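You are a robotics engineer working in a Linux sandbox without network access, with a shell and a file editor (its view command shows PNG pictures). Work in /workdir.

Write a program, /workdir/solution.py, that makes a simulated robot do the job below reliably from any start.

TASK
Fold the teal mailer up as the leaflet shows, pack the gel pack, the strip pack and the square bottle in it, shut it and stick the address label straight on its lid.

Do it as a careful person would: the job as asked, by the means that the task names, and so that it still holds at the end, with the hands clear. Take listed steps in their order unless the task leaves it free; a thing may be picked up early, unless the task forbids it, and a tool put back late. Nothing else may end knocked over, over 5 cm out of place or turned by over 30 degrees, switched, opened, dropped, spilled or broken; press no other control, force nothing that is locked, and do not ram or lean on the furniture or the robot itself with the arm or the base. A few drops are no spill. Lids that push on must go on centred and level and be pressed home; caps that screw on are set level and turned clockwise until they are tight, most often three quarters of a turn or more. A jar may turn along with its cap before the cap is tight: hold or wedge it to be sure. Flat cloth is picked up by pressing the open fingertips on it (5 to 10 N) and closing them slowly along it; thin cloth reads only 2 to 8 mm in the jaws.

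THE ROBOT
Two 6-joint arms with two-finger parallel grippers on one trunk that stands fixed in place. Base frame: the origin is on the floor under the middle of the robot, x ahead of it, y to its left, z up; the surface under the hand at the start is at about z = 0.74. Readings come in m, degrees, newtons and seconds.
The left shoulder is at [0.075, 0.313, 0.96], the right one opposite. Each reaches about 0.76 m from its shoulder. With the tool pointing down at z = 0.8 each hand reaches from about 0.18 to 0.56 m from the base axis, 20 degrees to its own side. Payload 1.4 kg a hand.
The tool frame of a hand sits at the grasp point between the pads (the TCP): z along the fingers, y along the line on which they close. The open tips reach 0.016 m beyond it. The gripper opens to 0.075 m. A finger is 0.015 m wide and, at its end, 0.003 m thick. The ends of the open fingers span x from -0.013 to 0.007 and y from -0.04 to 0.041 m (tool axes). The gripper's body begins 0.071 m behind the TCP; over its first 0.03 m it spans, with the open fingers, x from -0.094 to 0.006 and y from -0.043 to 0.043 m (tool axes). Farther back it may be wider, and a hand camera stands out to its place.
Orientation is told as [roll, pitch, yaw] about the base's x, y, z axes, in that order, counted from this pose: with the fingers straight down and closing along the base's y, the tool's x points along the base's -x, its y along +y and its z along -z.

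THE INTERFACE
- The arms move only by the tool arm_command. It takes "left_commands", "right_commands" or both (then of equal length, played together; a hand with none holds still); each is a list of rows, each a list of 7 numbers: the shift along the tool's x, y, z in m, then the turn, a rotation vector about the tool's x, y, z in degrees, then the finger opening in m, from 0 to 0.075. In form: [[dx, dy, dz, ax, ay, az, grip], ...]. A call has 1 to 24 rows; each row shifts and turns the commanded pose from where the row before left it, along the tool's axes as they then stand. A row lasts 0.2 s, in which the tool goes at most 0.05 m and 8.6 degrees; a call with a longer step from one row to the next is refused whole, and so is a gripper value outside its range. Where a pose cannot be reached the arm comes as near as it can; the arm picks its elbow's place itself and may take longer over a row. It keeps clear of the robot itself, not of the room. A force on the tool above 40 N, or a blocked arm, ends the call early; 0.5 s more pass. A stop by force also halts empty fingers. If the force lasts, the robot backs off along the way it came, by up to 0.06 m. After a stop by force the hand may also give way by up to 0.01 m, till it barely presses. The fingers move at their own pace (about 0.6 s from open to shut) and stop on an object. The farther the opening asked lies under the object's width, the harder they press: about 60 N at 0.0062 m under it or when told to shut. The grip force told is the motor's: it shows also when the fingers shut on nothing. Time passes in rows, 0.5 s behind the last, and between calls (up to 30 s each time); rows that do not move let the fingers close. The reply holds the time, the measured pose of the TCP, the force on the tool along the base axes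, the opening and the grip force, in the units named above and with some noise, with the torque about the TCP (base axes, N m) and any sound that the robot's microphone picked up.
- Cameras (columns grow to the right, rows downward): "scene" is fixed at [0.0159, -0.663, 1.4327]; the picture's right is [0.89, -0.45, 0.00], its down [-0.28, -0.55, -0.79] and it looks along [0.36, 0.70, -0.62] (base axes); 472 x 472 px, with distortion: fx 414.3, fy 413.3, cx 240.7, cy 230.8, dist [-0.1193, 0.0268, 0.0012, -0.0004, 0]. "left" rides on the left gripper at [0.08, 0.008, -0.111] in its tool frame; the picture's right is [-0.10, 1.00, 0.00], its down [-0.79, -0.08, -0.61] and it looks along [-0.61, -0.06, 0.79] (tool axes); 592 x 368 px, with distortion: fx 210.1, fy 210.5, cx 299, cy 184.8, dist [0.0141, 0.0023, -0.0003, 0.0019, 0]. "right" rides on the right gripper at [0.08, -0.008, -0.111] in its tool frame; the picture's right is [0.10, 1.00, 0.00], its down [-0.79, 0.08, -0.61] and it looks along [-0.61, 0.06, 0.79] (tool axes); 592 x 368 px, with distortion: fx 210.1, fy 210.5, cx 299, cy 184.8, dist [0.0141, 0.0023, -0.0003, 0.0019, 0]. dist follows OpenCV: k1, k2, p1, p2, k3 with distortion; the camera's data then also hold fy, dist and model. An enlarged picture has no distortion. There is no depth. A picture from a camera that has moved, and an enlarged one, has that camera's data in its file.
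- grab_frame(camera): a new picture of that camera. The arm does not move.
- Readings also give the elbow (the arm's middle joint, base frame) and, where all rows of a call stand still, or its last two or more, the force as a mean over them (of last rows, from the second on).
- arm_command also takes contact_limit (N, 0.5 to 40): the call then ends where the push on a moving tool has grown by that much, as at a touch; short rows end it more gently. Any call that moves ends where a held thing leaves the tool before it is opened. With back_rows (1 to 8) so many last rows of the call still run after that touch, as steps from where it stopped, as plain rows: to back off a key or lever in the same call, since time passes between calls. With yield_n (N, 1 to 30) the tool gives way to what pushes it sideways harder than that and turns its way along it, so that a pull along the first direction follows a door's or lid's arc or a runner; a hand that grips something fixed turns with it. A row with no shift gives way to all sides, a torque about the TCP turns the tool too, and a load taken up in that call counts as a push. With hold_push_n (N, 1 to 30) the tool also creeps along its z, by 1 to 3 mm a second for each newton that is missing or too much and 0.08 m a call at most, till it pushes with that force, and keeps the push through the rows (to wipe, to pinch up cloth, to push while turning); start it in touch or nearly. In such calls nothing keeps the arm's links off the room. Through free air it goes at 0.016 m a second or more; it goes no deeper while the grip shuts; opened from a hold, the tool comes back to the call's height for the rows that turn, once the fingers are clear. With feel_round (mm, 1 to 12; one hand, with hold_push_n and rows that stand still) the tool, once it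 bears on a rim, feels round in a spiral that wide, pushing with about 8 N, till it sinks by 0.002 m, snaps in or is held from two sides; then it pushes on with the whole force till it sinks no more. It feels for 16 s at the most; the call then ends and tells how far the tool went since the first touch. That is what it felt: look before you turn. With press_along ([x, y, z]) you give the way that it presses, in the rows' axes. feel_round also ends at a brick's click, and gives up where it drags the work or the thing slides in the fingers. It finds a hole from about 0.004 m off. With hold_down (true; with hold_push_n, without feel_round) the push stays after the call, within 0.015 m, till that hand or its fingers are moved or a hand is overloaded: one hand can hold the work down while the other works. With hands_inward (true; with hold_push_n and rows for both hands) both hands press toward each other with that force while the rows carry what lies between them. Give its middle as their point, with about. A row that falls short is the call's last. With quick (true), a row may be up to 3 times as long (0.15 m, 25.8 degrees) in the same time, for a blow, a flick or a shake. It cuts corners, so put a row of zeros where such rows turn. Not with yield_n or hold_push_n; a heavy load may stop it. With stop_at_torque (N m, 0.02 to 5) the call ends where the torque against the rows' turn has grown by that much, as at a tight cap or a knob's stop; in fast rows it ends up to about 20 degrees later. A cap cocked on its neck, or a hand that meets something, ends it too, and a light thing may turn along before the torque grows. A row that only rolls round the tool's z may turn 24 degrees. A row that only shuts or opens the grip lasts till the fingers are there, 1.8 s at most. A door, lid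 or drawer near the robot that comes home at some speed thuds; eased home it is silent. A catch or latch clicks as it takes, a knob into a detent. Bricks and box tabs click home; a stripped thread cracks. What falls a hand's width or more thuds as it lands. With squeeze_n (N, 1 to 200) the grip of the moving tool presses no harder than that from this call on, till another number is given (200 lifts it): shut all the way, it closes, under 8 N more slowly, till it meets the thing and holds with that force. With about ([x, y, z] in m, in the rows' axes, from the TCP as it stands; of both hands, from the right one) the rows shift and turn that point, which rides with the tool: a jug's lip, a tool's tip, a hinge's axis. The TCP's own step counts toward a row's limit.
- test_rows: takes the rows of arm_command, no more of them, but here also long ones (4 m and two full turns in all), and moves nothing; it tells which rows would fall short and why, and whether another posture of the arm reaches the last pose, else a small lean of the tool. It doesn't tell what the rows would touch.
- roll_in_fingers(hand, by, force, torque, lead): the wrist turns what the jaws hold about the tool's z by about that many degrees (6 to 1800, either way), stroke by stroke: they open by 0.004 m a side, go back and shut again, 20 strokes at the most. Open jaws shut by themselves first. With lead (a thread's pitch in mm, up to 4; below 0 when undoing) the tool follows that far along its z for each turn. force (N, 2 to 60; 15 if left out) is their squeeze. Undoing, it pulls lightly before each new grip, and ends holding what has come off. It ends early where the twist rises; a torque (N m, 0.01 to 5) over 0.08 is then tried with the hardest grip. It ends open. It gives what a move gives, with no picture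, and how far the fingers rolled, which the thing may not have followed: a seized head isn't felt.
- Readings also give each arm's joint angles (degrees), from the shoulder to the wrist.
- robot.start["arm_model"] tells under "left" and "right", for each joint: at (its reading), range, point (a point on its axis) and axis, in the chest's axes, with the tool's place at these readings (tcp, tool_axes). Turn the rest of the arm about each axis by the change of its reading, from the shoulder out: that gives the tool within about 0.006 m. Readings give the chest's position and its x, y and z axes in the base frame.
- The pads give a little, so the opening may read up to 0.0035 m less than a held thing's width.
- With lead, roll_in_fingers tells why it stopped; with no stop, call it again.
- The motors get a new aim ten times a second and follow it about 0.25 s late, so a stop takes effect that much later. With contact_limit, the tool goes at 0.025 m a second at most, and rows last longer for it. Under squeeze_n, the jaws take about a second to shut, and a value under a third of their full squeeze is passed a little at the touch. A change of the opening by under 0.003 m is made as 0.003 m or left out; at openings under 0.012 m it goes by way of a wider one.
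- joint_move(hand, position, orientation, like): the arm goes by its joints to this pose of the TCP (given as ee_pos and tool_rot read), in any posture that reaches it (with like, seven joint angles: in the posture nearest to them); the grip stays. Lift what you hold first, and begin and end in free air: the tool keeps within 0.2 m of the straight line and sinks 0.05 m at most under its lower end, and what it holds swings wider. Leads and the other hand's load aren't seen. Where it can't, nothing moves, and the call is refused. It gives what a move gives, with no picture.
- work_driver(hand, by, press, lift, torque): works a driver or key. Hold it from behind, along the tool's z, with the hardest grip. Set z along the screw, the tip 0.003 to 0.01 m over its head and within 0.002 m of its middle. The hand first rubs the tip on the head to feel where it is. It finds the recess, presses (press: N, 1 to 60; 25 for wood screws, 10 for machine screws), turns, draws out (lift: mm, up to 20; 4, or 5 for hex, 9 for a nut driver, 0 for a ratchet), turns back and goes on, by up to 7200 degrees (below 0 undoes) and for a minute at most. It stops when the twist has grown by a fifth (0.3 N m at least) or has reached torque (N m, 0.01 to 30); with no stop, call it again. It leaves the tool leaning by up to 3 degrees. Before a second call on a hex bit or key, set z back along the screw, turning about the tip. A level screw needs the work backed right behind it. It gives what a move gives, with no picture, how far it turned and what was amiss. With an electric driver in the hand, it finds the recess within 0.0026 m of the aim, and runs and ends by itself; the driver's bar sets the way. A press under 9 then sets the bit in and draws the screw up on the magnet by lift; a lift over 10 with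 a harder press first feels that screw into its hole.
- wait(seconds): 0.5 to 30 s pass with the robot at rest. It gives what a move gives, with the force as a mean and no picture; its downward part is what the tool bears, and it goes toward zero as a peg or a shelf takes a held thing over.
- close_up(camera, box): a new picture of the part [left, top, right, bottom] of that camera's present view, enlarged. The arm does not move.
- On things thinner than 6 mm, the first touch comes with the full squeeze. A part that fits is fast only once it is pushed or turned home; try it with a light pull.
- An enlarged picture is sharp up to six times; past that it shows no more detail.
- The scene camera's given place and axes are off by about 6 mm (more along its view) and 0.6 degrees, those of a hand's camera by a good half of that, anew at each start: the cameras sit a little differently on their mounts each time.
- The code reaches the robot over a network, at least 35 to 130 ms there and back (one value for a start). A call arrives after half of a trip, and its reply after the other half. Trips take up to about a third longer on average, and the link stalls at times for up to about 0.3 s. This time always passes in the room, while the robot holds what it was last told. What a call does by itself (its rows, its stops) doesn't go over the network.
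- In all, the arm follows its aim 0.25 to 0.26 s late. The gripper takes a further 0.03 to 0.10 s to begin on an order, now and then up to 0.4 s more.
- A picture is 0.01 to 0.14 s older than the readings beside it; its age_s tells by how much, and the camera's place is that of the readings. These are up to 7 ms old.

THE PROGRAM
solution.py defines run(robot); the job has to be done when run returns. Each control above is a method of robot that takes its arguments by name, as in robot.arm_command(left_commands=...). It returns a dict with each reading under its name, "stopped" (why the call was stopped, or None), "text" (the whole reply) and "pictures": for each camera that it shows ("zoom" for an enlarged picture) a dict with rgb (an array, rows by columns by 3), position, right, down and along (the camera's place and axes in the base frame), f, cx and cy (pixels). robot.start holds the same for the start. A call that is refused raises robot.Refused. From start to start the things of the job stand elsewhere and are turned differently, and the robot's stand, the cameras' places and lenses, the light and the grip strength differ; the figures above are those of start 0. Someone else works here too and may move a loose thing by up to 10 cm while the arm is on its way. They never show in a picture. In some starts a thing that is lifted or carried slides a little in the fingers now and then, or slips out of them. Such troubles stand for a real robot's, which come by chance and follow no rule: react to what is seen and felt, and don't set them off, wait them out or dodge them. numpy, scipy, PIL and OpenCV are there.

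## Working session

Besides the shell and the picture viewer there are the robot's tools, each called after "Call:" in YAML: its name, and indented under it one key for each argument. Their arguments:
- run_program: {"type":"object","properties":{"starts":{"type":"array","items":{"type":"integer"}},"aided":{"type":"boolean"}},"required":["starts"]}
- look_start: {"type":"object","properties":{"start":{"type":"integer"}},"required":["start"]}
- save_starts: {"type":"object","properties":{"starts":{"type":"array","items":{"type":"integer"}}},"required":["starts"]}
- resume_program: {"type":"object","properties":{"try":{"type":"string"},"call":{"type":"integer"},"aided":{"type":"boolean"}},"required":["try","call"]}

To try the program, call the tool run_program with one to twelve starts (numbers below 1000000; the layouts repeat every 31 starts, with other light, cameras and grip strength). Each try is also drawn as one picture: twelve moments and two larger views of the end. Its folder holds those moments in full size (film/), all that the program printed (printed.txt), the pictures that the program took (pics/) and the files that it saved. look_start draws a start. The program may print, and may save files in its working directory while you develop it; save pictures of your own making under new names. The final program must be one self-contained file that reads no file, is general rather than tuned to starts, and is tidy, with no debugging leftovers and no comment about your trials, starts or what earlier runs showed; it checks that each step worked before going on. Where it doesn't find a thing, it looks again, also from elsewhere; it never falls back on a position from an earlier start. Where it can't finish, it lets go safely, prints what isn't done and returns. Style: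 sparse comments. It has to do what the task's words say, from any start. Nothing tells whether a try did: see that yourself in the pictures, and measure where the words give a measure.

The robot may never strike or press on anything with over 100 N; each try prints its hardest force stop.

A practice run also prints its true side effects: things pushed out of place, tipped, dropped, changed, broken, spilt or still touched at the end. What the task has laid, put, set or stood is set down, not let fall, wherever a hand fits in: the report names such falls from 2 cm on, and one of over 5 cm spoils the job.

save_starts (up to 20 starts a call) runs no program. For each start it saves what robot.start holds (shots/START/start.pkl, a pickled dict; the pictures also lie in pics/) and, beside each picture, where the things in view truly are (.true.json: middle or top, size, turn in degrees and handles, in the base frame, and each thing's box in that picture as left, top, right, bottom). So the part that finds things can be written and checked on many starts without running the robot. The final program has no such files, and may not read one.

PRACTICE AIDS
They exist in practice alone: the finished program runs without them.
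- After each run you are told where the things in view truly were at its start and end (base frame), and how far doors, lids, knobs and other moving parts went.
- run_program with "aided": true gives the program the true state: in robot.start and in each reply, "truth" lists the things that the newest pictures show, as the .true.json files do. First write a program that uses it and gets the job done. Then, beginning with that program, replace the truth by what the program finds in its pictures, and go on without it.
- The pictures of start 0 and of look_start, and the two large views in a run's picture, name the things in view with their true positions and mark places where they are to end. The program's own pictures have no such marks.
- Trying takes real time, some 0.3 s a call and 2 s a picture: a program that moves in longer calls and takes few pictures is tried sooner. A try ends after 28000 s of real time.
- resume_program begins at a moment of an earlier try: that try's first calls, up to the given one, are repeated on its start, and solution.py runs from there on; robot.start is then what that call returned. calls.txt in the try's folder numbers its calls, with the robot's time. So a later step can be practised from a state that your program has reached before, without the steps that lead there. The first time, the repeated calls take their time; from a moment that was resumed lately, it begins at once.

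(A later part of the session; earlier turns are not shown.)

Call:
run_program:
  starts: [1036,1037,1039,1040,1041,1042,1043,1044,1045,1046,1047,1048]

```text
start 1036: the program ran to its end; ended at 1044 s after 596 calls; force stops 0; side effects: none; picture: runs/151_start1036/film.png
truly, at the start (base frame, m): teal mailer middle [0.435, 0.066, 0.741], turned -91.0 degrees; gel pack middle [0.612, 0.172, 0.751], turned 9.0 degrees; teal mailer inside top [0.439, 0.066, 0.743], turned -91.0 degrees; strip pack middle [0.574, 0.297, 0.748], turned -85.0 degrees; square bottle middle [0.378, 0.334, 0.755], turned -178.0 degrees; address label middle [0.402, -0.438, 0.815], turned -76.0 degrees; teal mailer right front ear middle [0.352, -0.052, 0.742], turned to -0.0 degrees (shut 90.0, open 0.0); teal mailer right wall top middle [0.433, -0.094, 0.742], turned to -0.0 degrees (shut 90.0, open 0.0); teal mailer right inner wall middle [0.433, -0.126, 0.742], turned to -0.0 degrees (shut 90.0, open 0.0); teal mailer right outer wall middle [0.434, -0.062, 0.742], turned to -0.0 degrees (shut 90.0, open 0.0); teal mailer front wall middle [0.352, 0.067, 0.742], turned to -0.0 degrees (shut 90.0, open 0.0); teal mailer left front ear middle [0.355, 0.185, 0.741], turned to -0.0 degrees (shut 90.0, open 0.0); teal mailer left wall top middle [0.437, 0.226, 0.742], turned to -0.0 degrees (shut 90.0, open 0.0); teal mailer left inner wall middle [0.437, 0.257, 0.742], turned to -0.0 degrees (shut 90.0, open 0.0); teal mailer left outer wall middle [0.437, 0.193, 0.742], turned to 0.0 degrees (shut 90.0, open 0.0); teal mailer right back ear middle [0.516, -0.054, 0.741], turned to 0.0 degrees (shut 90.0, open 0.0)
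truly, at the end (base frame, m): teal mailer middle [0.412, -0.011, 0.741], turned -78.0 degrees; gel pack middle [0.404, 0.007, 0.751], turned -78.0 degrees; strip pack middle [0.403, 0.008, 0.768], turned -78.0 degrees; square bottle middle [0.432, -0.06, 0.758], turned -168.0 degrees; address label middle [0.414, -0.033, 0.799], turned -77.0 degrees; label feeder middle [0.438, -0.43, 0.777], turned -76.0 degrees; teal mailer left wall top middle [0.392, 0.082, 0.799], turned to 91.4 degrees (shut 90.0, open 0.0); teal mailer right wall top middle [0.432, -0.104, 0.8], turned to 84.9 degrees (shut 90.0, open 0.0); teal mailer right front ear middle [0.402, -0.111, 0.769], turned to 89.5 degrees (shut 90.0, open 0.0); teal mailer left front ear middle [0.363, 0.076, 0.769], turned to 89.5 degrees (shut 90.0, open 0.0); teal mailer left outer wall middle [0.392, 0.085, 0.771], turned to 89.5 degrees (shut 90.0, open 0.0); teal mailer left inner wall middle [0.393, 0.078, 0.771], turned to 87.9 degrees (shut 90.0, open 0.0); teal mailer left lid wing middle [0.396, 0.069, 0.777], turned to 103.3 degrees (shut 90.0, open 0.0); teal mailer right outer wall middle [0.432, -0.108, 0.771], turned to 89.5 degrees (shut 90.0, open 0.0); teal mailer right inner wall middle [0.431, -0.101, 0.772], turned to 94.4 degrees (shut 90.0, open 0.0); teal mailer front wall middle [0.359, -0.022, 0.77], turned to 89.3 degrees (shut 90.0, open 0.0)
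truly, parts that move: teal mailer right front ear turns from 90 (shut) to 0 (open) degrees: -0 at the start, -50.9 to 139.3 on the way, 89.5 at the end; teal mailer right wall top turns from 90 (shut) to 0 (open) degrees: -0 at the start, -0 to 98.3 on the way, 84.9 at the end; teal mailer right inner wall turns from 90 (shut) to 0 (open) degrees: -0 at the start, -0 to 109.3 on the way, 94.4 at the end; teal mailer right outer wall turns from 90 (shut) to 0 (open) degrees: -0 at the start, -0.4 to 90.5 on the way, 89.5 at the end; teal mailer front wall turns from 90 (shut) to 0 (open) degrees: -0 at the start, -0 to 154.1 on the way, 89.3 at the end; teal mailer left front ear turns from 90 (shut) to 0 (open) degrees: -0 at the start, -50.9 to 159.8 on the way, 89.5 at the end; teal mailer left wall top turns from 90 (shut) to 0 (open) degrees: -0 at the start, -0 to 98.4 on the way, 91.4 at the end; teal mailer left inner wall turns from 90 (shut) to 0 (open) degrees: -0 at the start, -0 to 107.8 on the way, 87.9 at the end
The mailer is folded, packed, shut and labelled.

start 1037: the program ran to its end; ended at 303 s after 101 calls; force stops 0; side effects: none; picture: runs/151_start1037/film.png
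truly, at the start (base frame, m): teal mailer middle [0.434, -0.061, 0.741], turned -91.0 degrees; gel pack middle [0.461, 0.218, 0.748], turned -11.0 degrees; teal mailer inside top [0.438, -0.061, 0.743], turned -91.0 degrees; strip pack middle [0.7, 0.185, 0.748], turned -162.0 degrees; square bottle middle [0.573, 0.184, 0.755], turned 133.0 degrees; address label middle [0.658, -0.382, 0.815], turned -76.0 degrees; teal mailer front wall middle [0.351, -0.059, 0.741], turned to -0.0 degrees (shut 90.0, open 0.0); teal mailer right front ear middle [0.35, -0.178, 0.741], turned to -0.0 degrees (shut 90.0, open 0.0); teal mailer left inner wall middle [0.437, 0.131, 0.741], turned to 0.0 degrees (shut 90.0, open 0.0); teal mailer left wall top middle [0.437, 0.099, 0.741], turned to 0.0 degrees (shut 90.0, open 0.0); teal mailer left front ear middle [0.354, 0.06, 0.741], turned to -0.0 degrees (shut 90.0, open 0.0); teal mailer left outer wall middle [0.436, 0.067, 0.741], turned to -0.0 degrees (shut 90.0, open 0.0); teal mailer right outer wall middle [0.431, -0.188, 0.741], turned to -0.0 degrees (shut 90.0, open 0.0); teal mailer right wall top middle [0.431, -0.22, 0.741], turned to 0.0 degrees (shut 90.0, open 0.0); teal mailer right inner wall middle [0.43, -0.252, 0.741], turned to 0.0 degrees (shut 90.0, open 0.0); teal mailer left back ear middle [0.518, 0.057, 0.741], turned to 0.0 degrees (shut 90.0, open 0.0)
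truly, at the end (base frame, m): teal mailer middle [0.434, -0.061, 0.741], turned -91.0 degrees; gel pack middle [0.453, 0.471, 0.748], turned 1.0 degrees; teal mailer inside top [0.438, -0.061, 0.743], turned -91.0 degrees; strip pack middle [0.719, 0.224, 0.748], turned 174.0 degrees; square bottle middle [0.526, 0.384, 0.755], turned -179.0 degrees; address label middle [0.658, -0.382, 0.815], turned -76.0 degrees; teal mailer right front ear middle [0.35, -0.178, 0.741], turned to -0.0 degrees (shut 90.0, open 0.0); teal mailer right inner wall middle [0.43, -0.252, 0.741], turned to 0.0 degrees (shut 90.0, open 0.0); teal mailer right wall top middle [0.431, -0.22, 0.741], turned to 0.0 degrees (shut 90.0, open 0.0); teal mailer right outer wall middle [0.431, -0.188, 0.741], turned to -0.0 degrees (shut 90.0, open 0.0); teal mailer left inner wall middle [0.437, 0.131, 0.741], turned to 0.0 degrees (shut 90.0, open 0.0); teal mailer left wall top middle [0.437, 0.099, 0.741], turned to 0.0 degrees (shut 90.0, open 0.0); teal mailer right back ear middle [0.513, -0.181, 0.741], turned to 0.0 degrees (shut 90.0, open 0.0); teal mailer front wall middle [0.351, -0.059, 0.741], turned to -0.0 degrees (shut 90.0, open 0.0); teal mailer left front ear middle [0.354, 0.06, 0.741], turned to -0.0 degrees (shut 90.0, open 0.0); teal mailer left outer wall middle [0.436, 0.067, 0.741], turned to -0.0 degrees (shut 90.0, open 0.0)
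truly, parts that move: teal mailer front wall turns from 90 (shut) to 0 (open) degrees: -0 at the start, -0 to -0 on the way, -0 at the end; teal mailer right front ear turns from 90 (shut) to 0 (open) degrees: -0 at the start, -0 to -0 on the way, -0 at the end; teal mailer left inner wall turns from 90 (shut) to 0 (open) degrees: 0 at the start, 0 to 0 on the way, 0 at the end; teal mailer left wall top turns from 90 (shut) to 0 (open) degrees: 0 at the start, 0 to 0 on the way, 0 at the end; teal mailer left front ear turns from 90 (shut) to 0 (open) degrees: -0 at the start, -0 to -0 on the way, -0 at the end; teal mailer left outer wall turns from 90 (shut) to 0 (open) degrees: -0 at the start, -0 to -0 on the way, -0 at the end; teal mailer right outer wall turns from 90 (shut) to 0 (open) degrees: -0 at the start, -0 to -0 on the way, -0 at the end; teal mailer right wall top turns from 90 (shut) to 0 (open) degrees: 0 at the start, 0 to 0 on the way, 0 at the end
Stopped: the strip pack cannot be moved aside. Not done: make room, fold the front wall, fold the back wall, fold the side walls, pack, fold the lid in, see that it is shut, stick the label straight.

start 1039: the program ran to its end; ended at 1030 s after 568 calls; force stops 0; side effects: none; picture: runs/151_start1039/film.png
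truly, at the start (base frame, m): teal mailer middle [0.443, 0.061, 0.742], turned -116.0 degrees; gel pack middle [0.683, 0.265, 0.748], turned 118.0 degrees; teal mailer inside top [0.446, 0.059, 0.743], turned -116.0 degrees; strip pack middle [0.499, 0.352, 0.748], turned -129.0 degrees; square bottle middle [0.386, 0.303, 0.755], turned 155.0 degrees; address label middle [0.586, -0.373, 0.815], turned -72.0 degrees; teal mailer right front ear middle [0.317, -0.009, 0.742], turned to -0.0 degrees (shut 90.0, open 0.0); teal mailer left front ear middle [0.422, 0.203, 0.742], turned to -0.0 degrees (shut 90.0, open 0.0); teal mailer right wall top middle [0.372, -0.082, 0.742], turned to -0.0 degrees (shut 90.0, open 0.0); teal mailer right inner wall middle [0.358, -0.111, 0.742], turned to -0.0 degrees (shut 90.0, open 0.0); teal mailer right outer wall middle [0.386, -0.053, 0.742], turned to -0.0 degrees (shut 90.0, open 0.0); teal mailer front wall middle [0.369, 0.098, 0.742], turned to -0.0 degrees (shut 90.0, open 0.0); teal mailer left outer wall middle [0.499, 0.175, 0.742], turned to -0.0 degrees (shut 90.0, open 0.0); teal mailer left wall top middle [0.513, 0.204, 0.742], turned to -0.0 degrees (shut 90.0, open 0.0); teal mailer left inner wall middle [0.528, 0.233, 0.742], turned to -0.0 degrees (shut 90.0, open 0.0); teal mailer right back ear middle [0.463, -0.082, 0.742], turned to -0.0 degrees (shut 90.0, open 0.0)
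truly, at the end (base frame, m): teal mailer middle [0.422, -0.007, 0.741], turned -76.0 degrees; gel pack middle [0.412, 0.016, 0.751], turned 103.0 degrees; strip pack middle [0.41, 0.02, 0.768], turned 103.0 degrees; square bottle middle [0.442, -0.051, 0.758], turned -166.0 degrees; address label middle [0.428, -0.03, 0.799], turned -76.0 degrees; teal mailer left wall top middle [0.399, 0.086, 0.799], turned to 92.5 degrees (shut 90.0, open 0.0); teal mailer right front ear middle [0.415, -0.106, 0.769], turned to 89.5 degrees (shut 90.0, open 0.0); teal mailer left outer wall middle [0.398, 0.089, 0.771], turned to 89.5 degrees (shut 90.0, open 0.0); teal mailer right wall top middle [0.445, -0.099, 0.8], turned to 89.2 degrees (shut 90.0, open 0.0); teal mailer left front ear middle [0.369, 0.078, 0.769], turned to 89.5 degrees (shut 90.0, open 0.0); teal mailer left inner wall middle [0.4, 0.082, 0.771], turned to 86.8 degrees (shut 90.0, open 0.0); teal mailer left lid wing middle [0.403, 0.073, 0.777], turned to 103.3 degrees (shut 90.0, open 0.0); teal mailer right outer wall middle [0.446, -0.102, 0.771], turned to 89.5 degrees (shut 90.0, open 0.0); teal mailer right inner wall middle [0.444, -0.095, 0.771], turned to 90.1 degrees (shut 90.0, open 0.0); teal mailer front wall middle [0.369, -0.02, 0.77], turned to 89.2 degrees (shut 90.0, open 0.0); teal mailer tuck flap middle [0.372, -0.019, 0.769], turned to 88.2 degrees (shut 90.0, open 0.0)
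truly, parts that move: teal mailer right front ear turns from 90 (shut) to 0 (open) degrees: -0 at the start, -49.7 to 140.6 on the way, 89.5 at the end; teal mailer left front ear turns from 90 (shut) to 0 (open) degrees: -0 at the start, -49.7 to 153.5 on the way, 89.5 at the end; teal mailer right wall top turns from 90 (shut) to 0 (open) degrees: -0 at the start, -0 to 98.3 on the way, 89.2 at the end; teal mailer right inner wall turns from 90 (shut) to 0 (open) degrees: -0 at the start, -0 to 112.5 on the way, 90.1 at the end; teal mailer right outer wall turns from 90 (shut) to 0 (open) degrees: -0 at the start, -0 to 90.5 on the way, 89.5 at the end; teal mailer front wall turns from 90 (shut) to 0 (open) degrees: -0 at the start, -0 to 153.8 on the way, 89.2 at the end; teal mailer left outer wall turns from 90 (shut) to 0 (open) degrees: -0 at the start, -0 to 90.5 on the way, 89.5 at the end; teal mailer left wall top turns from 90 (shut) to 0 (open) degrees: -0 at the start, -0 to 99 on the way, 92.5 at the end
The mailer is folded, packed, shut and labelled.

start 1040: the program ran to its end; ended at 955 s after 551 calls; force stops 0; side effects: none; picture: runs/151_start1040/film.png
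truly, at the start (base frame, m): teal mailer middle [0.384, -0.064, 0.741], turned -111.0 degrees; gel pack middle [0.361, 0.333, 0.748], turned 31.0 degrees; teal mailer inside top [0.388, -0.065, 0.743], turned -111.0 degrees; strip pack middle [0.286, 0.216, 0.748], turned -140.0 degrees; square bottle middle [0.498, 0.177, 0.755], turned 150.0 degrees; address label middle [0.521, -0.327, 0.815], turned -125.0 degrees; teal mailer right front ear middle [0.265, -0.144, 0.741], turned to -0.0 degrees (shut 90.0, open 0.0); teal mailer right outer wall middle [0.338, -0.182, 0.741], turned to -0.0 degrees (shut 90.0, open 0.0); teal mailer right wall top middle [0.326, -0.212, 0.741], turned to 0.0 degrees (shut 90.0, open 0.0); teal mailer front wall middle [0.307, -0.033, 0.741], turned to 0.0 degrees (shut 90.0, open 0.0); teal mailer right inner wall middle [0.315, -0.242, 0.741], turned to 0.0 degrees (shut 90.0, open 0.0); teal mailer right back ear middle [0.417, -0.204, 0.741], turned to 0.0 degrees (shut 90.0, open 0.0); teal mailer back wall middle [0.462, -0.094, 0.741], turned to -0.0 degrees (shut 90.0, open 0.0); teal mailer left front ear middle [0.352, 0.077, 0.741], turned to -0.0 degrees (shut 90.0, open 0.0); teal mailer right lid wing middle [0.499, -0.224, 0.741], turned to 0.0 degrees (shut 90.0, open 0.0); teal mailer left outer wall middle [0.431, 0.055, 0.741], turned to -0.0 degrees (shut 90.0, open 0.0)
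truly, at the end (base frame, m): teal mailer middle [0.376, -0.003, 0.741], turned -89.0 degrees; gel pack middle [0.371, 0.018, 0.751], turned -88.0 degrees; strip pack middle [0.371, 0.02, 0.768], turned 91.0 degrees; square bottle middle [0.386, -0.049, 0.758], turned -179.0 degrees; address label middle [0.378, -0.024, 0.799], turned -89.0 degrees; teal mailer right wall top middle [0.378, -0.098, 0.8], turned to 85.8 degrees (shut 90.0, open 0.0); teal mailer right front ear middle [0.347, -0.099, 0.769], turned to 89.5 degrees (shut 90.0, open 0.0); teal mailer left wall top middle [0.374, 0.092, 0.799], turned to 92.5 degrees (shut 90.0, open 0.0); teal mailer right outer wall middle [0.378, -0.101, 0.771], turned to 89.5 degrees (shut 90.0, open 0.0); teal mailer right inner wall middle [0.378, -0.094, 0.772], turned to 93.4 degrees (shut 90.0, open 0.0); teal mailer left front ear middle [0.343, 0.092, 0.769], turned to 89.5 degrees (shut 90.0, open 0.0); teal mailer left outer wall middle [0.374, 0.096, 0.771], turned to 89.5 degrees (shut 90.0, open 0.0); teal mailer left inner wall middle [0.374, 0.089, 0.771], turned to 86.8 degrees (shut 90.0, open 0.0); teal mailer left lid wing middle [0.375, 0.079, 0.777], turned to 103.3 degrees (shut 90.0, open 0.0); label feeder middle [0.551, -0.348, 0.777], turned -125.0 degrees; teal mailer lid middle [0.376, -0.003, 0.797], turned to 91.4 degrees (shut 90.0, open 0.0)
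truly, parts that move: teal mailer right front ear turns from 90 (shut) to 0 (open) degrees: -0 at the start, -59.6 to 137.9 on the way, 89.5 at the end; teal mailer right outer wall turns from 90 (shut) to 0 (open) degrees: -0 at the start, -0 to 90.5 on the way, 89.5 at the end; teal mailer right wall top turns from 90 (shut) to 0 (open) degrees: 0 at the start, 0 to 99.2 on the way, 85.8 at the end; teal mailer front wall turns from 90 (shut) to 0 (open) degrees: 0 at the start, 0 to 156.7 on the way, 89.3 at the end; teal mailer right inner wall turns from 90 (shut) to 0 (open) degrees: 0 at the start, 0 to 109.3 on the way, 93.4 at the end; teal mailer right back ear turns from 90 (shut) to 0 (open) degrees: 0 at the start, -0.7 to 150.9 on the way, 89.5 at the end; teal mailer back wall turns from 90 (shut) to 0 (open) degrees: -0 at the start, -1.2 to 134.8 on the way, 91.1 at the end; teal mailer left front ear turns from 90 (shut) to 0 (open) degrees: -0 at the start, -59.6 to 162.9 on the way, 89.5 at the end
The mailer is folded, packed, shut and labelled.

start 1041: the program ran to its end; ended at 76 s after 55 calls; force stops 0; side effects: none; picture: runs/151_start1041/film.png
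truly, at the start (base frame, m): teal mailer middle [0.349, -0.051, 0.741], turned -115.0 degrees; gel pack middle [0.443, 0.295, 0.748], turned 134.0 degrees; teal mailer inside top [0.353, -0.052, 0.743], turned -115.0 degrees; strip pack middle [0.594, 0.23, 0.748], turned -99.0 degrees; square bottle middle [0.316, 0.258, 0.755], turned 109.0 degrees; address label middle [0.461, -0.396, 0.815], turned -115.0 degrees; teal mailer right outer wall middle [0.297, -0.167, 0.741], turned to -0.0 degrees (shut 90.0, open 0.0); teal mailer right front ear middle [0.226, -0.125, 0.741], turned to -0.0 degrees (shut 90.0, open 0.0); teal mailer right wall top middle [0.283, -0.196, 0.741], turned to 0.0 degrees (shut 90.0, open 0.0); teal mailer front wall middle [0.274, -0.016, 0.741], turned to 0.0 degrees (shut 90.0, open 0.0); teal mailer right back ear middle [0.374, -0.192, 0.741], turned to 0.0 degrees (shut 90.0, open 0.0); teal mailer back wall middle [0.425, -0.085, 0.741], turned to -0.0 degrees (shut 90.0, open 0.0); teal mailer right inner wall middle [0.27, -0.225, 0.741], turned to 0.0 degrees (shut 90.0, open 0.0); teal mailer right lid wing middle [0.455, -0.218, 0.741], turned to 0.0 degrees (shut 90.0, open 0.0); teal mailer lid middle [0.499, -0.119, 0.741], turned to -0.0 degrees (shut 90.0, open 0.0); teal mailer left outer wall middle [0.402, 0.065, 0.741], turned to -0.0 degrees (shut 90.0, open 0.0)
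truly, at the end (base frame, m): teal mailer middle [0.349, -0.051, 0.741], turned -115.0 degrees; gel pack middle [0.443, 0.295, 0.748], turned 134.0 degrees; teal mailer inside top [0.353, -0.052, 0.743], turned -115.0 degrees; strip pack middle [0.594, 0.23, 0.748], turned -99.0 degrees; square bottle middle [0.316, 0.258, 0.755], turned 109.0 degrees; address label middle [0.461, -0.396, 0.815], turned -115.0 degrees; teal mailer right inner wall middle [0.27, -0.225, 0.741], turned to 0.0 degrees (shut 90.0, open 0.0); teal mailer right wall top middle [0.283, -0.196, 0.741], turned to 0.0 degrees (shut 90.0, open 0.0); teal mailer right back ear middle [0.374, -0.192, 0.741], turned to 0.0 degrees (shut 90.0, open 0.0); teal mailer right outer wall middle [0.297, -0.167, 0.741], turned to -0.0 degrees (shut 90.0, open 0.0); teal mailer right lid wing middle [0.455, -0.218, 0.741], turned to 0.0 degrees (shut 90.0, open 0.0); teal mailer right front ear middle [0.226, -0.125, 0.741], turned to -0.0 degrees (shut 90.0, open 0.0); label feeder middle [0.495, -0.412, 0.777], turned -115.0 degrees; teal mailer left front ear middle [0.324, 0.091, 0.741], turned to -0.0 degrees (shut 90.0, open 0.0); teal mailer left inner wall middle [0.429, 0.124, 0.741], turned to 0.0 degrees (shut 90.0, open 0.0); teal mailer left wall top middle [0.416, 0.095, 0.741], turned to 0.0 degrees (shut 90.0, open 0.0)
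truly, parts that move: teal mailer right outer wall turns from 90 (shut) to 0 (open) degrees: -0 at the start, -0 to -0 on the way, -0 at the end; teal mailer right front ear turns from 90 (shut) to 0 (open) degrees: -0 at the start, -0 to -0 on the way, -0 at the end; teal mailer right wall top turns from 90 (shut) to 0 (open) degrees: 0 at the start, 0 to 0 on the way, 0 at the end; teal mailer front wall turns from 90 (shut) to 0 (open) degrees: 0 at the start, 0 to 0 on the way, 0 at the end; teal mailer right back ear turns from 90 (shut) to 0 (open) degrees: 0 at the start, 0 to 0 on the way, 0 at the end; teal mailer back wall turns from 90 (shut) to 0 (open) degrees: -0 at the start, -0 to -0 on the way, -0 at the end; teal mailer right inner wall turns from 90 (shut) to 0 (open) degrees: 0 at the start, 0 to 0 on the way, 0 at the end; teal mailer right lid wing turns from 90 (shut) to 0 (open) degrees: 0 at the start, 0 to 0 on the way, 0 at the end
Stopped: the address label is not to be seen. Not done: find the things, make room, fold the front wall, fold the back wall, fold the side walls, pack, fold the lid in, see that it is shut, stick the label straight.

start 1042: the program ran to its end; ended at 1004 s after 558 calls; force stops 0; side effects: none; picture: runs/151_start1042/film.png
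truly, at the start (base frame, m): teal mailer middle [0.42, -0.015, 0.741], turned -103.0 degrees; gel pack middle [0.636, 0.212, 0.748], turned -163.0 degrees; teal mailer inside top [0.424, -0.016, 0.743], turned -103.0 degrees; strip pack middle [0.453, 0.272, 0.748], turned -94.0 degrees; square bottle middle [0.378, 0.226, 0.755], turned -90.0 degrees; address label middle [0.64, -0.417, 0.815], turned -112.0 degrees; teal mailer left front ear middle [0.368, 0.119, 0.741], turned to -0.0 degrees (shut 90.0, open 0.0); teal mailer left wall top middle [0.457, 0.14, 0.741], turned to 0.0 degrees (shut 90.0, open 0.0); teal mailer left inner wall middle [0.464, 0.171, 0.741], turned to 0.0 degrees (shut 90.0, open 0.0); teal mailer left outer wall middle [0.449, 0.109, 0.741], turned to -0.0 degrees (shut 90.0, open 0.0); teal mailer right front ear middle [0.314, -0.112, 0.741], turned to -0.0 degrees (shut 90.0, open 0.0); teal mailer front wall middle [0.34, 0.003, 0.741], turned to 0.0 degrees (shut 90.0, open 0.0); teal mailer left back ear middle [0.527, 0.081, 0.741], turned to 0.0 degrees (shut 90.0, open 0.0); teal mailer right outer wall middle [0.391, -0.14, 0.741], turned to -0.0 degrees (shut 90.0, open 0.0); teal mailer right wall top middle [0.384, -0.171, 0.741], turned to 0.0 degrees (shut 90.0, open 0.0); teal mailer right inner wall middle [0.376, -0.202, 0.741], turned to 0.0 degrees (shut 90.0, open 0.0)
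truly, at the end (base frame, m): teal mailer middle [0.412, -0.007, 0.741], turned -85.0 degrees; gel pack middle [0.406, 0.019, 0.751], turned 96.0 degrees; strip pack middle [0.404, 0.019, 0.768], turned -84.0 degrees; square bottle middle [0.425, -0.053, 0.758], turned -175.0 degrees; address label middle [0.412, -0.029, 0.799], turned -85.0 degrees; teal mailer left wall top middle [0.403, 0.087, 0.8], turned to 87.2 degrees (shut 90.0, open 0.0); teal mailer right wall top middle [0.42, -0.102, 0.8], turned to 88.6 degrees (shut 90.0, open 0.0); teal mailer right front ear middle [0.39, -0.105, 0.769], turned to 89.5 degrees (shut 90.0, open 0.0); teal mailer left front ear middle [0.372, 0.085, 0.769], turned to 89.5 degrees (shut 90.0, open 0.0); teal mailer left outer wall middle [0.403, 0.091, 0.771], turned to 89.5 degrees (shut 90.0, open 0.0); teal mailer right outer wall middle [0.421, -0.105, 0.771], turned to 89.5 degrees (shut 90.0, open 0.0); teal mailer left inner wall middle [0.403, 0.084, 0.771], turned to 92.1 degrees (shut 90.0, open 0.0); teal mailer right inner wall middle [0.42, -0.098, 0.771], turned to 90.7 degrees (shut 90.0, open 0.0); teal mailer left lid wing middle [0.405, 0.075, 0.777], turned to 103.2 degrees (shut 90.0, open 0.0); teal mailer front wall middle [0.357, -0.012, 0.77], turned to 89.2 degrees (shut 90.0, open 0.0); teal mailer tuck flap middle [0.36, -0.012, 0.769], turned to 88.2 degrees (shut 90.0, open 0.0)
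truly, parts that move: teal mailer left front ear turns from 90 (shut) to 0 (open) degrees: -0 at the start, -48.1 to 133.5 on the way, 89.5 at the end; teal mailer left wall top turns from 90 (shut) to 0 (open) degrees: 0 at the start, 0 to 99.1 on the way, 87.2 at the end; teal mailer left inner wall turns from 90 (shut) to 0 (open) degrees: 0 at the start, 0 to 109.4 on the way, 92.1 at the end; teal mailer left outer wall turns from 90 (shut) to 0 (open) degrees: -0 at the start, -0 to 90.5 on the way, 89.5 at the end; teal mailer right front ear turns from 90 (shut) to 0 (open) degrees: -0 at the start, -48.1 to 138 on the way, 89.5 at the end; teal mailer front wall turns from 90 (shut) to 0 (open) degrees: 0 at the start, 0 to 153.3 on the way, 89.2 at the end; teal mailer left back ear turns from 90 (shut) to 0 (open) degrees: 0 at the start, -0.1 to 150 on the way, 89.5 at the end; teal mailer right outer wall turns from 90 (shut) to 0 (open) degrees: -0 at the start, -0 to 90.5 on the way, 89.5 at the end
The mailer is folded, packed, shut and labelled.

start 1043: the program ran to its end; ended at 985 s after 576 calls; force stops 0; side effects: none; picture: runs/151_start1043/film.png
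truly, at the start (base frame, m): teal mailer middle [0.358, -0.155, 0.742], turned -56.0 degrees; gel pack middle [0.423, 0.174, 0.748], turned -161.0 degrees; teal mailer inside top [0.362, -0.153, 0.743], turned -56.0 degrees; strip pack middle [0.388, 0.281, 0.748], turned 96.0 degrees; square bottle middle [0.313, 0.133, 0.755], turned -64.0 degrees; address label middle [0.499, -0.391, 0.815], turned -114.0 degrees; teal mailer front wall middle [0.29, -0.202, 0.742], turned to -0.0 degrees (shut 90.0, open 0.0); teal mailer left inner wall middle [0.25, 0.003, 0.742], turned to -0.0 degrees (shut 90.0, open 0.0); teal mailer left front ear middle [0.224, -0.103, 0.742], turned to -0.0 degrees (shut 90.0, open 0.0); teal mailer left back ear middle [0.359, -0.011, 0.742], turned to -0.0 degrees (shut 90.0, open 0.0); teal mailer left outer wall middle [0.286, -0.05, 0.742], turned to -0.0 degrees (shut 90.0, open 0.0); teal mailer left wall top middle [0.268, -0.023, 0.742], turned to -0.0 degrees (shut 90.0, open 0.0); teal mailer left lid wing middle [0.434, 0.028, 0.742], turned to -0.0 degrees (shut 90.0, open 0.0); teal mailer back wall middle [0.427, -0.108, 0.742], turned to -0.0 degrees (shut 90.0, open 0.0); teal mailer right front ear middle [0.358, -0.299, 0.742], turned to -0.0 degrees (shut 90.0, open 0.0); teal mailer right outer wall middle [0.43, -0.26, 0.742], turned to -0.0 degrees (shut 90.0, open 0.0)
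truly, at the end (base frame, m): teal mailer middle [0.386, -0.011, 0.741], turned -89.0 degrees; gel pack middle [0.379, 0.013, 0.751], turned 90.0 degrees; strip pack middle [0.38, 0.013, 0.768], turned -89.0 degrees; square bottle middle [0.395, -0.056, 0.758], turned 179.0 degrees; address label middle [0.384, -0.031, 0.799], turned -89.0 degrees; teal mailer right wall top middle [0.387, -0.106, 0.8], turned to 89.5 degrees (shut 90.0, open 0.0); teal mailer right front ear middle [0.357, -0.106, 0.769], turned to 89.5 degrees (shut 90.0, open 0.0); teal mailer left wall top middle [0.385, 0.084, 0.8], turned to 80.3 degrees (shut 90.0, open 0.0); teal mailer right outer wall middle [0.387, -0.109, 0.771], turned to 89.5 degrees (shut 90.0, open 0.0); teal mailer right inner wall middle [0.387, -0.102, 0.771], turned to 89.8 degrees (shut 90.0, open 0.0); teal mailer left front ear middle [0.355, 0.084, 0.769], turned to 89.5 degrees (shut 90.0, open 0.0); teal mailer right lid wing middle [0.388, -0.093, 0.777], turned to 103.2 degrees (shut 90.0, open 0.0); teal mailer left outer wall middle [0.385, 0.088, 0.771], turned to 89.6 degrees (shut 90.0, open 0.0); teal mailer left inner wall middle [0.385, 0.081, 0.772], turned to 98.9 degrees (shut 90.0, open 0.0); teal mailer left lid wing middle [0.386, 0.071, 0.777], turned to 103.3 degrees (shut 90.0, open 0.0); label feeder middle [0.533, -0.406, 0.777], turned -114.0 degrees
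truly, parts that move: teal mailer front wall turns from 90 (shut) to 0 (open) degrees: -0 at the start, -0 to 155.1 on the way, 89.3 at the end; teal mailer left inner wall turns from 90 (shut) to 0 (open) degrees: -0 at the start, -0 to 108.1 on the way, 98.9 at the end; teal mailer left front ear turns from 90 (shut) to 0 (open) degrees: -0 at the start, -54.2 to 160.2 on the way, 89.5 at the end; teal mailer left back ear turns from 90 (shut) to 0 (open) degrees: -0 at the start, -0.5 to 143.8 on the way, 89.5 at the end; teal mailer left outer wall turns from 90 (shut) to 0 (open) degrees: -0 at the start, -0 to 90.5 on the way, 89.6 at the end; teal mailer left wall top turns from 90 (shut) to 0 (open) degrees: -0 at the start, -0 to 98.6 on the way, 80.3 at the end; teal mailer left lid wing turns from 90 (shut) to 0 (open) degrees: -0 at the start, -1.9 to 172 on the way, 103.3 at the end; teal mailer back wall turns from 90 (shut) to 0 (open) degrees: -0 at the start, -1.2 to 134.5 on the way, 91.1 at the end
The mailer is folded, packed, shut and labelled.

start 1044: the program ran to its end; ended at 941 s after 574 calls; force stops 0; side effects: none; picture: runs/151_start1044/film.png
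truly, at the start (base frame, m): teal mailer middle [0.379, 0.04, 0.741], turned -90.0 degrees; gel pack middle [0.576, 0.207, 0.748], turned 174.0 degrees; teal mailer inside top [0.383, 0.04, 0.743], turned -90.0 degrees; strip pack middle [0.293, 0.217, 0.75], turned -175.0 degrees; square bottle middle [0.369, 0.342, 0.755], turned -138.0 degrees; address label middle [0.517, -0.312, 0.815], turned -79.0 degrees; teal mailer left inner wall middle [0.379, 0.232, 0.741], turned to 0.0 degrees (shut 90.0, open 0.0); teal mailer left wall top middle [0.379, 0.2, 0.741], turned to 0.0 degrees (shut 90.0, open 0.0); teal mailer left front ear middle [0.297, 0.159, 0.741], turned to -0.0 degrees (shut 90.0, open 0.0); teal mailer left outer wall middle [0.379, 0.168, 0.741], turned to -0.0 degrees (shut 90.0, open 0.0); teal mailer right front ear middle [0.298, -0.079, 0.741], turned to -0.0 degrees (shut 90.0, open 0.0); teal mailer front wall middle [0.296, 0.04, 0.741], turned to 0.0 degrees (shut 90.0, open 0.0); teal mailer left back ear middle [0.461, 0.159, 0.741], turned to 0.0 degrees (shut 90.0, open 0.0); teal mailer right outer wall middle [0.379, -0.087, 0.741], turned to -0.0 degrees (shut 90.0, open 0.0); teal mailer right wall top middle [0.38, -0.12, 0.741], turned to 0.0 degrees (shut 90.0, open 0.0); teal mailer right inner wall middle [0.38, -0.152, 0.741], turned to 0.0 degrees (shut 90.0, open 0.0)
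truly, at the end (base frame, m): teal mailer middle [0.377, 0.01, 0.741], turned -86.0 degrees; gel pack middle [0.371, 0.032, 0.751], turned 94.0 degrees; strip pack middle [0.371, 0.033, 0.768], turned 94.0 degrees; square bottle middle [0.39, -0.038, 0.758], turned -176.0 degrees; address label middle [0.38, -0.013, 0.799], turned -87.0 degrees; teal mailer right wall top middle [0.383, -0.085, 0.8], turned to 82.8 degrees (shut 90.0, open 0.0); teal mailer left wall top middle [0.371, 0.105, 0.8], turned to 87.2 degrees (shut 90.0, open 0.0); teal mailer right front ear middle [0.353, -0.087, 0.769], turned to 89.5 degrees (shut 90.0, open 0.0); teal mailer left front ear middle [0.34, 0.103, 0.769], turned to 89.5 degrees (shut 90.0, open 0.0); teal mailer right outer wall middle [0.384, -0.088, 0.771], turned to 89.6 degrees (shut 90.0, open 0.0); teal mailer left outer wall middle [0.37, 0.108, 0.771], turned to 89.5 degrees (shut 90.0, open 0.0); teal mailer right inner wall middle [0.383, -0.081, 0.772], turned to 96.5 degrees (shut 90.0, open 0.0); teal mailer left inner wall middle [0.371, 0.101, 0.771], turned to 92.1 degrees (shut 90.0, open 0.0); teal mailer left lid wing middle [0.372, 0.092, 0.777], turned to 103.3 degrees (shut 90.0, open 0.0); label feeder middle [0.553, -0.305, 0.777], turned -79.0 degrees; teal mailer lid middle [0.378, 0.01, 0.797], turned to 91.5 degrees (shut 90.0, open 0.0)
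truly, parts that move: teal mailer left inner wall turns from 90 (shut) to 0 (open) degrees: 0 at the start, 0 to 108.5 on the way, 92.1 at the end; teal mailer left wall top turns from 90 (shut) to 0 (open) degrees: 0 at the start, 0 to 98.3 on the way, 87.2 at the end; teal mailer left front ear turns from 90 (shut) to 0 (open) degrees: -0 at the start, -57.7 to 163.2 on the way, 89.5 at the end; teal mailer left outer wall turns from 90 (shut) to 0 (open) degrees: -0 at the start, -0 to 90.5 on the way, 89.5 at the end; teal mailer right front ear turns from 90 (shut) to 0 (open) degrees: -0 at the start, -57.7 to 138.9 on the way, 89.5 at the end; teal mailer front wall turns from 90 (shut) to 0 (open) degrees: 0 at the start, 0 to 156.1 on the way, 89.4 at the end; teal mailer left back ear turns from 90 (shut) to 0 (open) degrees: 0 at the start, -2 to 145.8 on the way, 89.5 at the end; teal mailer right outer wall turns from 90 (shut) to 0 (open) degrees: -0 at the start, -0 to 90.5 on the way, 89.6 at the end
The mailer is folded, packed, shut and labelled.

start 1045: the program ran to its end; ended at 1019 s after 580 calls; force stops 0; side effects: none; picture: runs/151_start1045/film.png
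truly, at the start (base frame, m): teal mailer middle [0.406, -0.006, 0.741], turned -63.0 degrees; gel pack middle [0.612, 0.219, 0.748], turned 176.0 degrees; teal mailer inside top [0.41, -0.004, 0.743], turned -63.0 degrees; strip pack middle [0.462, 0.296, 0.748], turned 81.0 degrees; square bottle middle [0.6, 0.128, 0.758], turned -22.0 degrees; address label middle [0.552, -0.405, 0.815], turned -105.0 degrees; teal mailer front wall middle [0.333, -0.044, 0.741], turned to 0.0 degrees (shut 90.0, open 0.0); teal mailer right front ear middle [0.388, -0.149, 0.741], turned to -0.0 degrees (shut 90.0, open 0.0); teal mailer left front ear middle [0.279, 0.062, 0.741], turned to -0.0 degrees (shut 90.0, open 0.0); teal mailer right outer wall middle [0.464, -0.119, 0.741], turned to -0.0 degrees (shut 90.0, open 0.0); teal mailer left inner wall middle [0.319, 0.165, 0.741], turned to 0.0 degrees (shut 90.0, open 0.0); teal mailer right wall top middle [0.479, -0.148, 0.741], turned to 0.0 degrees (shut 90.0, open 0.0); teal mailer left wall top middle [0.333, 0.136, 0.741], turned to 0.0 degrees (shut 90.0, open 0.0); teal mailer left outer wall middle [0.348, 0.108, 0.741], turned to -0.0 degrees (shut 90.0, open 0.0); teal mailer back wall middle [0.48, 0.032, 0.741], turned to -0.0 degrees (shut 90.0, open 0.0); teal mailer right inner wall middle [0.494, -0.176, 0.741], turned to 0.0 degrees (shut 90.0, open 0.0)
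truly, at the end (base frame, m): teal mailer middle [0.394, -0.012, 0.741], turned -85.0 degrees; gel pack middle [0.386, 0.01, 0.751], turned 95.0 degrees; strip pack middle [0.385, 0.011, 0.768], turned 95.0 degrees; square bottle middle [0.407, -0.059, 0.758], turned 4.0 degrees; address label middle [0.396, -0.035, 0.799], turned -85.0 degrees; teal mailer left wall top middle [0.385, 0.082, 0.8], turned to 87.4 degrees (shut 90.0, open 0.0); teal mailer right wall top middle [0.402, -0.107, 0.799], turned to 91.2 degrees (shut 90.0, open 0.0); teal mailer right front ear middle [0.372, -0.11, 0.769], turned to 89.5 degrees (shut 90.0, open 0.0); teal mailer left front ear middle [0.354, 0.079, 0.769], turned to 89.5 degrees (shut 90.0, open 0.0); teal mailer left outer wall middle [0.384, 0.086, 0.771], turned to 89.5 degrees (shut 90.0, open 0.0); teal mailer right outer wall middle [0.403, -0.111, 0.771], turned to 89.5 degrees (shut 90.0, open 0.0); teal mailer left inner wall middle [0.385, 0.079, 0.771], turned to 91.9 degrees (shut 90.0, open 0.0); teal mailer right inner wall middle [0.402, -0.103, 0.771], turned to 88.1 degrees (shut 90.0, open 0.0); teal mailer left lid wing middle [0.387, 0.069, 0.777], turned to 103.3 degrees (shut 90.0, open 0.0); teal mailer right lid wing middle [0.402, -0.094, 0.777], turned to 103.2 degrees (shut 90.0, open 0.0); teal mailer front wall middle [0.339, -0.018, 0.77], turned to 89.3 degrees (shut 90.0, open 0.0)
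truly, parts that move: teal mailer front wall turns from 90 (shut) to 0 (open) degrees: 0 at the start, 0 to 154.6 on the way, 89.3 at the end; teal mailer right front ear turns from 90 (shut) to 0 (open) degrees: -0 at the start, -52.4 to 139 on the way, 89.5 at the end; teal mailer left front ear turns from 90 (shut) to 0 (open) degrees: -0 at the start, -52.4 to 153.8 on the way, 89.5 at the end; teal mailer right outer wall turns from 90 (shut) to 0 (open) degrees: -0 at the start, -0 to 90.5 on the way, 89.5 at the end; teal mailer left inner wall turns from 90 (shut) to 0 (open) degrees: 0 at the start, 0 to 109.1 on the way, 91.9 at the end; teal mailer right wall top turns from 90 (shut) to 0 (open) degrees: 0 at the start, 0 to 98 on the way, 91.2 at the end; teal mailer left wall top turns from 90 (shut) to 0 (open) degrees: 0 at the start, 0 to 99.4 on the way, 87.4 at the end; teal mailer left outer wall turns from 90 (shut) to 0 (open) degrees: -0 at the start, -0 to 90.5 on the way, 89.5 at the end
The mailer is folded, packed, shut and labelled.

start 1046: the program ran to its end; ended at 991 s after 558 calls; force stops 0; side effects: none; picture: runs/151_start1046/film.png
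truly, at the start (base frame, m): teal mailer middle [0.45, 0.081, 0.742], turned -142.0 degrees; gel pack middle [0.385, 0.301, 0.748], turned -141.0 degrees; teal mailer inside top [0.452, 0.078, 0.743], turned -142.0 degrees; strip pack middle [0.634, 0.337, 0.748], turned 88.0 degrees; square bottle middle [0.435, 0.442, 0.755], turned -30.0 degrees; address label middle [0.586, -0.254, 0.815], turned -94.0 degrees; teal mailer right inner wall middle [0.298, -0.035, 0.742], turned to -0.0 degrees (shut 90.0, open 0.0); teal mailer right wall top middle [0.323, -0.016, 0.742], turned to -0.0 degrees (shut 90.0, open 0.0); teal mailer right outer wall middle [0.349, 0.004, 0.742], turned to -0.0 degrees (shut 90.0, open 0.0); teal mailer right front ear middle [0.306, 0.074, 0.742], turned to -0.0 degrees (shut 90.0, open 0.0); teal mailer right back ear middle [0.406, -0.055, 0.742], turned to -0.0 degrees (shut 90.0, open 0.0); teal mailer front wall middle [0.399, 0.147, 0.742], turned to -0.0 degrees (shut 90.0, open 0.0); teal mailer right lid wing middle [0.465, -0.115, 0.742], turned to -0.0 degrees (shut 90.0, open 0.0); teal mailer back wall middle [0.501, 0.016, 0.742], turned to -0.0 degrees (shut 90.0, open 0.0); teal mailer left front ear middle [0.494, 0.218, 0.742], turned to -0.0 degrees (shut 90.0, open 0.0); teal mailer lid middle [0.55, -0.049, 0.742], turned to 0.0 degrees (shut 90.0, open 0.0)
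truly, at the end (base frame, m): teal mailer middle [0.392, -0.015, 0.741], turned -84.0 degrees; gel pack middle [0.386, 0.009, 0.751], turned 96.0 degrees; strip pack middle [0.385, 0.012, 0.768], turned -83.0 degrees; square bottle middle [0.405, -0.059, 0.758], turned 6.0 degrees; address label middle [0.393, -0.039, 0.799], turned -84.0 degrees; teal mailer left wall top middle [0.382, 0.08, 0.8], turned to 83.2 degrees (shut 90.0, open 0.0); teal mailer right wall top middle [0.401, -0.109, 0.799], turned to 91.2 degrees (shut 90.0, open 0.0); teal mailer right front ear middle [0.371, -0.112, 0.769], turned to 89.5 degrees (shut 90.0, open 0.0); teal mailer left front ear middle [0.352, 0.077, 0.769], turned to 89.5 degrees (shut 90.0, open 0.0); teal mailer left outer wall middle [0.382, 0.083, 0.771], turned to 89.6 degrees (shut 90.0, open 0.0); teal mailer right outer wall middle [0.401, -0.113, 0.771], turned to 89.5 degrees (shut 90.0, open 0.0); teal mailer left inner wall middle [0.383, 0.076, 0.772], turned to 96.1 degrees (shut 90.0, open 0.0); teal mailer right inner wall middle [0.401, -0.106, 0.771], turned to 88.1 degrees (shut 90.0, open 0.0); teal mailer left lid wing middle [0.384, 0.067, 0.777], turned to 103.3 degrees (shut 90.0, open 0.0); teal mailer front wall middle [0.338, -0.02, 0.77], turned to 89.3 degrees (shut 90.0, open 0.0); teal mailer tuck flap middle [0.341, -0.02, 0.769], turned to 88.2 degrees (shut 90.0, open 0.0)
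truly, parts that move: teal mailer right inner wall turns from 90 (shut) to 0 (open) degrees: -0 at the start, -0 to 110.2 on the way, 88.1 at the end; teal mailer right wall top turns from 90 (shut) to 0 (open) degrees: -0 at the start, -0 to 99.2 on the way, 91.2 at the end; teal mailer right outer wall turns from 90 (shut) to 0 (open) degrees: -0 at the start, -0 to 90.5 on the way, 89.5 at the end; teal mailer right front ear turns from 90 (shut) to 0 (open) degrees: -0 at the start, -54.6 to 140.9 on the way, 89.5 at the end; teal mailer right back ear turns from 90 (shut) to 0 (open) degrees: -0 at the start, -0.2 to 145.7 on the way, 89.5 at the end; teal mailer front wall turns from 90 (shut) to 0 (open) degrees: -0 at the start, -0 to 155.2 on the way, 89.3 at the end; teal mailer right lid wing turns from 90 (shut) to 0 (open) degrees: -0 at the start, -0 to 172 on the way, 103.2 at the end; teal mailer back wall turns from 90 (shut) to 0 (open) degrees: -0 at the start, -0.5 to 134.3 on the way, 91.2 at the end
The mailer is folded, packed, shut and labelled.

start 1047: the program ran to its end; ended at 1074 s after 616 calls; force stops 0; side effects: none; picture: runs/151_start1047/film.png
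truly, at the start (base frame, m): teal mailer middle [0.427, 0.038, 0.741], turned -126.0 degrees; gel pack middle [0.556, 0.283, 0.748], turned 134.0 degrees; teal mailer inside top [0.43, 0.036, 0.743], turned -126.0 degrees; strip pack middle [0.37, 0.262, 0.748], turned -16.0 degrees; square bottle middle [0.329, 0.394, 0.755], turned 168.0 degrees; address label middle [0.37, -0.389, 0.815], turned -109.0 degrees; teal mailer right front ear middle [0.291, -0.011, 0.741], turned to -0.0 degrees (shut 90.0, open 0.0); teal mailer right wall top middle [0.334, -0.092, 0.741], turned to 0.0 degrees (shut 90.0, open 0.0); teal mailer right inner wall middle [0.315, -0.118, 0.741], turned to 0.0 degrees (shut 90.0, open 0.0); teal mailer right outer wall middle [0.353, -0.066, 0.741], turned to -0.0 degrees (shut 90.0, open 0.0); teal mailer front wall middle [0.36, 0.086, 0.741], turned to 0.0 degrees (shut 90.0, open 0.0); teal mailer right back ear middle [0.424, -0.106, 0.741], turned to 0.0 degrees (shut 90.0, open 0.0); teal mailer left front ear middle [0.429, 0.182, 0.741], turned to -0.0 degrees (shut 90.0, open 0.0); teal mailer back wall middle [0.494, -0.01, 0.741], turned to -0.0 degrees (shut 90.0, open 0.0); teal mailer right lid wing middle [0.498, -0.146, 0.741], turned to 0.0 degrees (shut 90.0, open 0.0); teal mailer left outer wall middle [0.501, 0.142, 0.741], turned to -0.0 degrees (shut 90.0, open 0.0)
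truly, at the end (base frame, m): teal mailer middle [0.409, 0.004, 0.741], turned -81.0 degrees; gel pack middle [0.4, 0.028, 0.751], turned 100.0 degrees; strip pack middle [0.4, 0.028, 0.768], turned -80.0 degrees; square bottle middle [0.426, -0.041, 0.758], turned -170.0 degrees; address label middle [0.411, -0.018, 0.799], turned -79.0 degrees; label feeder middle [0.405, -0.402, 0.777], turned -108.0 degrees; teal mailer left wall top middle [0.394, 0.098, 0.799], turned to 92.6 degrees (shut 90.0, open 0.0); teal mailer right wall top middle [0.425, -0.09, 0.799], turned to 91.4 degrees (shut 90.0, open 0.0); teal mailer right front ear middle [0.395, -0.095, 0.769], turned to 89.5 degrees (shut 90.0, open 0.0); teal mailer left front ear middle [0.364, 0.093, 0.769], turned to 89.5 degrees (shut 90.0, open 0.0); teal mailer left outer wall middle [0.393, 0.101, 0.771], turned to 89.5 degrees (shut 90.0, open 0.0); teal mailer right outer wall middle [0.426, -0.093, 0.771], turned to 89.5 degrees (shut 90.0, open 0.0); teal mailer left inner wall middle [0.394, 0.094, 0.771], turned to 86.7 degrees (shut 90.0, open 0.0); teal mailer right inner wall middle [0.425, -0.086, 0.771], turned to 87.9 degrees (shut 90.0, open 0.0); teal mailer left lid wing middle [0.397, 0.085, 0.777], turned to 103.2 degrees (shut 90.0, open 0.0); teal mailer front wall middle [0.356, -0.005, 0.77], turned to 89.3 degrees (shut 90.0, open 0.0)
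truly, parts that move: teal mailer right front ear turns from 90 (shut) to 0 (open) degrees: -0 at the start, -56.7 to 137.5 on the way, 89.5 at the end; teal mailer right wall top turns from 90 (shut) to 0 (open) degrees: 0 at the start, 0 to 98.8 on the way, 91.4 at the end; teal mailer right inner wall turns from 90 (shut) to 0 (open) degrees: 0 at the start, 0 to 109.6 on the way, 87.9 at the end; teal mailer right outer wall turns from 90 (shut) to 0 (open) degrees: -0 at the start, -0.1 to 90.5 on the way, 89.5 at the end; teal mailer front wall turns from 90 (shut) to 0 (open) degrees: 0 at the start, 0 to 155.8 on the way, 89.3 at the end; teal mailer right back ear turns from 90 (shut) to 0 (open) degrees: 0 at the start, -0.7 to 150.3 on the way, 89.5 at the end; teal mailer left front ear turns from 90 (shut) to 0 (open) degrees: -0 at the start, -56.7 to 145.9 on the way, 89.5 at the end; teal mailer back wall turns from 90 (shut) to 0 (open) degrees: -0 at the start, -1 to 134.7 on the way, 91.1 at the end
The mailer is folded, packed, shut and labelled.

start 1048: the program ran to its end; ended at 744 s after 417 calls; force stops 1, the hardest at 40 N; side effects: none; picture: runs/151_start1048/film.png
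truly, at the start (base frame, m): teal mailer middle [0.461, -0.19, 0.741], turned -86.0 degrees; gel pack middle [0.649, 0.195, 0.748], turned 21.0 degrees; teal mailer inside top [0.465, -0.189, 0.743], turned -86.0 degrees; strip pack middle [0.532, 0.152, 0.748], turned -115.0 degrees; square bottle middle [0.396, 0.109, 0.755], turned -140.0 degrees; address label middle [0.613, -0.503, 0.815], turned -80.0 degrees; manifold lid middle [0.393, 0.624, 0.765], turned -90.0 degrees; teal mailer right inner wall middle [0.475, -0.381, 0.741], turned to 0.0 degrees (shut 90.0, open 0.0); teal mailer right front ear middle [0.389, -0.314, 0.741], turned to -0.0 degrees (shut 90.0, open 0.0); teal mailer right wall top middle [0.473, -0.349, 0.741], turned to 0.0 degrees (shut 90.0, open 0.0); stopcock holder middle [0.5, 0.64, 0.748], turned -90.0 degrees; teal mailer right outer wall middle [0.471, -0.317, 0.741], turned to -0.0 degrees (shut 90.0, open 0.0); label feeder middle [0.649, -0.497, 0.777], turned -80.0 degrees; gauge holder middle [0.59, 0.66, 0.749], turned -90.0 degrees; teal mailer right back ear middle [0.551, -0.302, 0.741], turned to 0.0 degrees (shut 90.0, open 0.0); teal mailer front wall middle [0.379, -0.196, 0.741], turned to 0.0 degrees (shut 90.0, open 0.0)
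truly, at the end (base frame, m): teal mailer middle [0.403, 0.0, 0.741], turned -53.0 degrees; gel pack middle [0.389, 0.014, 0.751], turned -52.0 degrees; teal mailer inside top [0.406, 0.003, 0.743], turned -53.0 degrees; strip pack middle [0.385, 0.014, 0.768], turned 127.0 degrees; square bottle middle [0.426, 0.448, 0.755], turned 175.0 degrees; address label middle [0.613, -0.503, 0.815], turned -80.0 degrees; teal mailer left lid wing middle [0.38, 0.119, 0.853], turned to 0.6 degrees (shut 90.0, open 0.0); teal mailer left wall top middle [0.345, 0.076, 0.799], turned to 93.1 degrees (shut 90.0, open 0.0); teal mailer left outer wall middle [0.343, 0.079, 0.771], turned to 89.5 degrees (shut 90.0, open 0.0); teal mailer left inner wall middle [0.347, 0.073, 0.771], turned to 86.2 degrees (shut 90.0, open 0.0); teal mailer tuck flap middle [0.445, 0.032, 0.93], turned to 0.0 degrees (shut 90.0, open 0.0); teal mailer right front ear middle [0.435, -0.094, 0.769], turned to 89.5 degrees (shut 90.0, open 0.0); teal mailer lid middle [0.446, 0.033, 0.852], turned to 1.0 degrees (shut 90.0, open 0.0); teal mailer right wall top middle [0.46, -0.076, 0.799], turned to 92.2 degrees (shut 90.0, open 0.0); teal mailer front wall middle [0.359, -0.032, 0.77], turned to 89.3 degrees (shut 90.0, open 0.0); teal mailer right outer wall middle [0.462, -0.078, 0.771], turned to 89.5 degrees (shut 90.0, open 0.0)
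truly, parts that move: teal mailer right inner wall turns from 90 (shut) to 0 (open) degrees: 0 at the start, 0 to 107.1 on the way, 87.1 at the end; teal mailer right front ear turns from 90 (shut) to 0 (open) degrees: -0 at the start, -52.3 to 136.3 on the way, 89.5 at the end; teal mailer right wall top turns from 90 (shut) to 0 (open) degrees: 0 at the start, 0 to 98.5 on the way, 92.2 at the end; teal mailer right outer wall turns from 90 (shut) to 0 (open) degrees: -0 at the start, -0 to 90.4 on the way, 89.5 at the end; teal mailer right back ear turns from 90 (shut) to 0 (open) degrees: 0 at the start, -0.2 to 146.7 on the way, 89.5 at the end; teal mailer front wall turns from 90 (shut) to 0 (open) degrees: 0 at the start, 0 to 154.5 on the way, 89.3 at the end; teal mailer left front ear turns from 90 (shut) to 0 (open) degrees: -0 at the start, -52.3 to 147 on the way, 89.5 at the end; teal mailer back wall turns from 90 (shut) to 0 (open) degrees: -0 at the start, -1.5 to 131.8 on the way, 89.5 at the end
Stopped: the square bottle cannot be packed. Not done: pack, fold the lid in, see that it is shut, stick the label straight.
```

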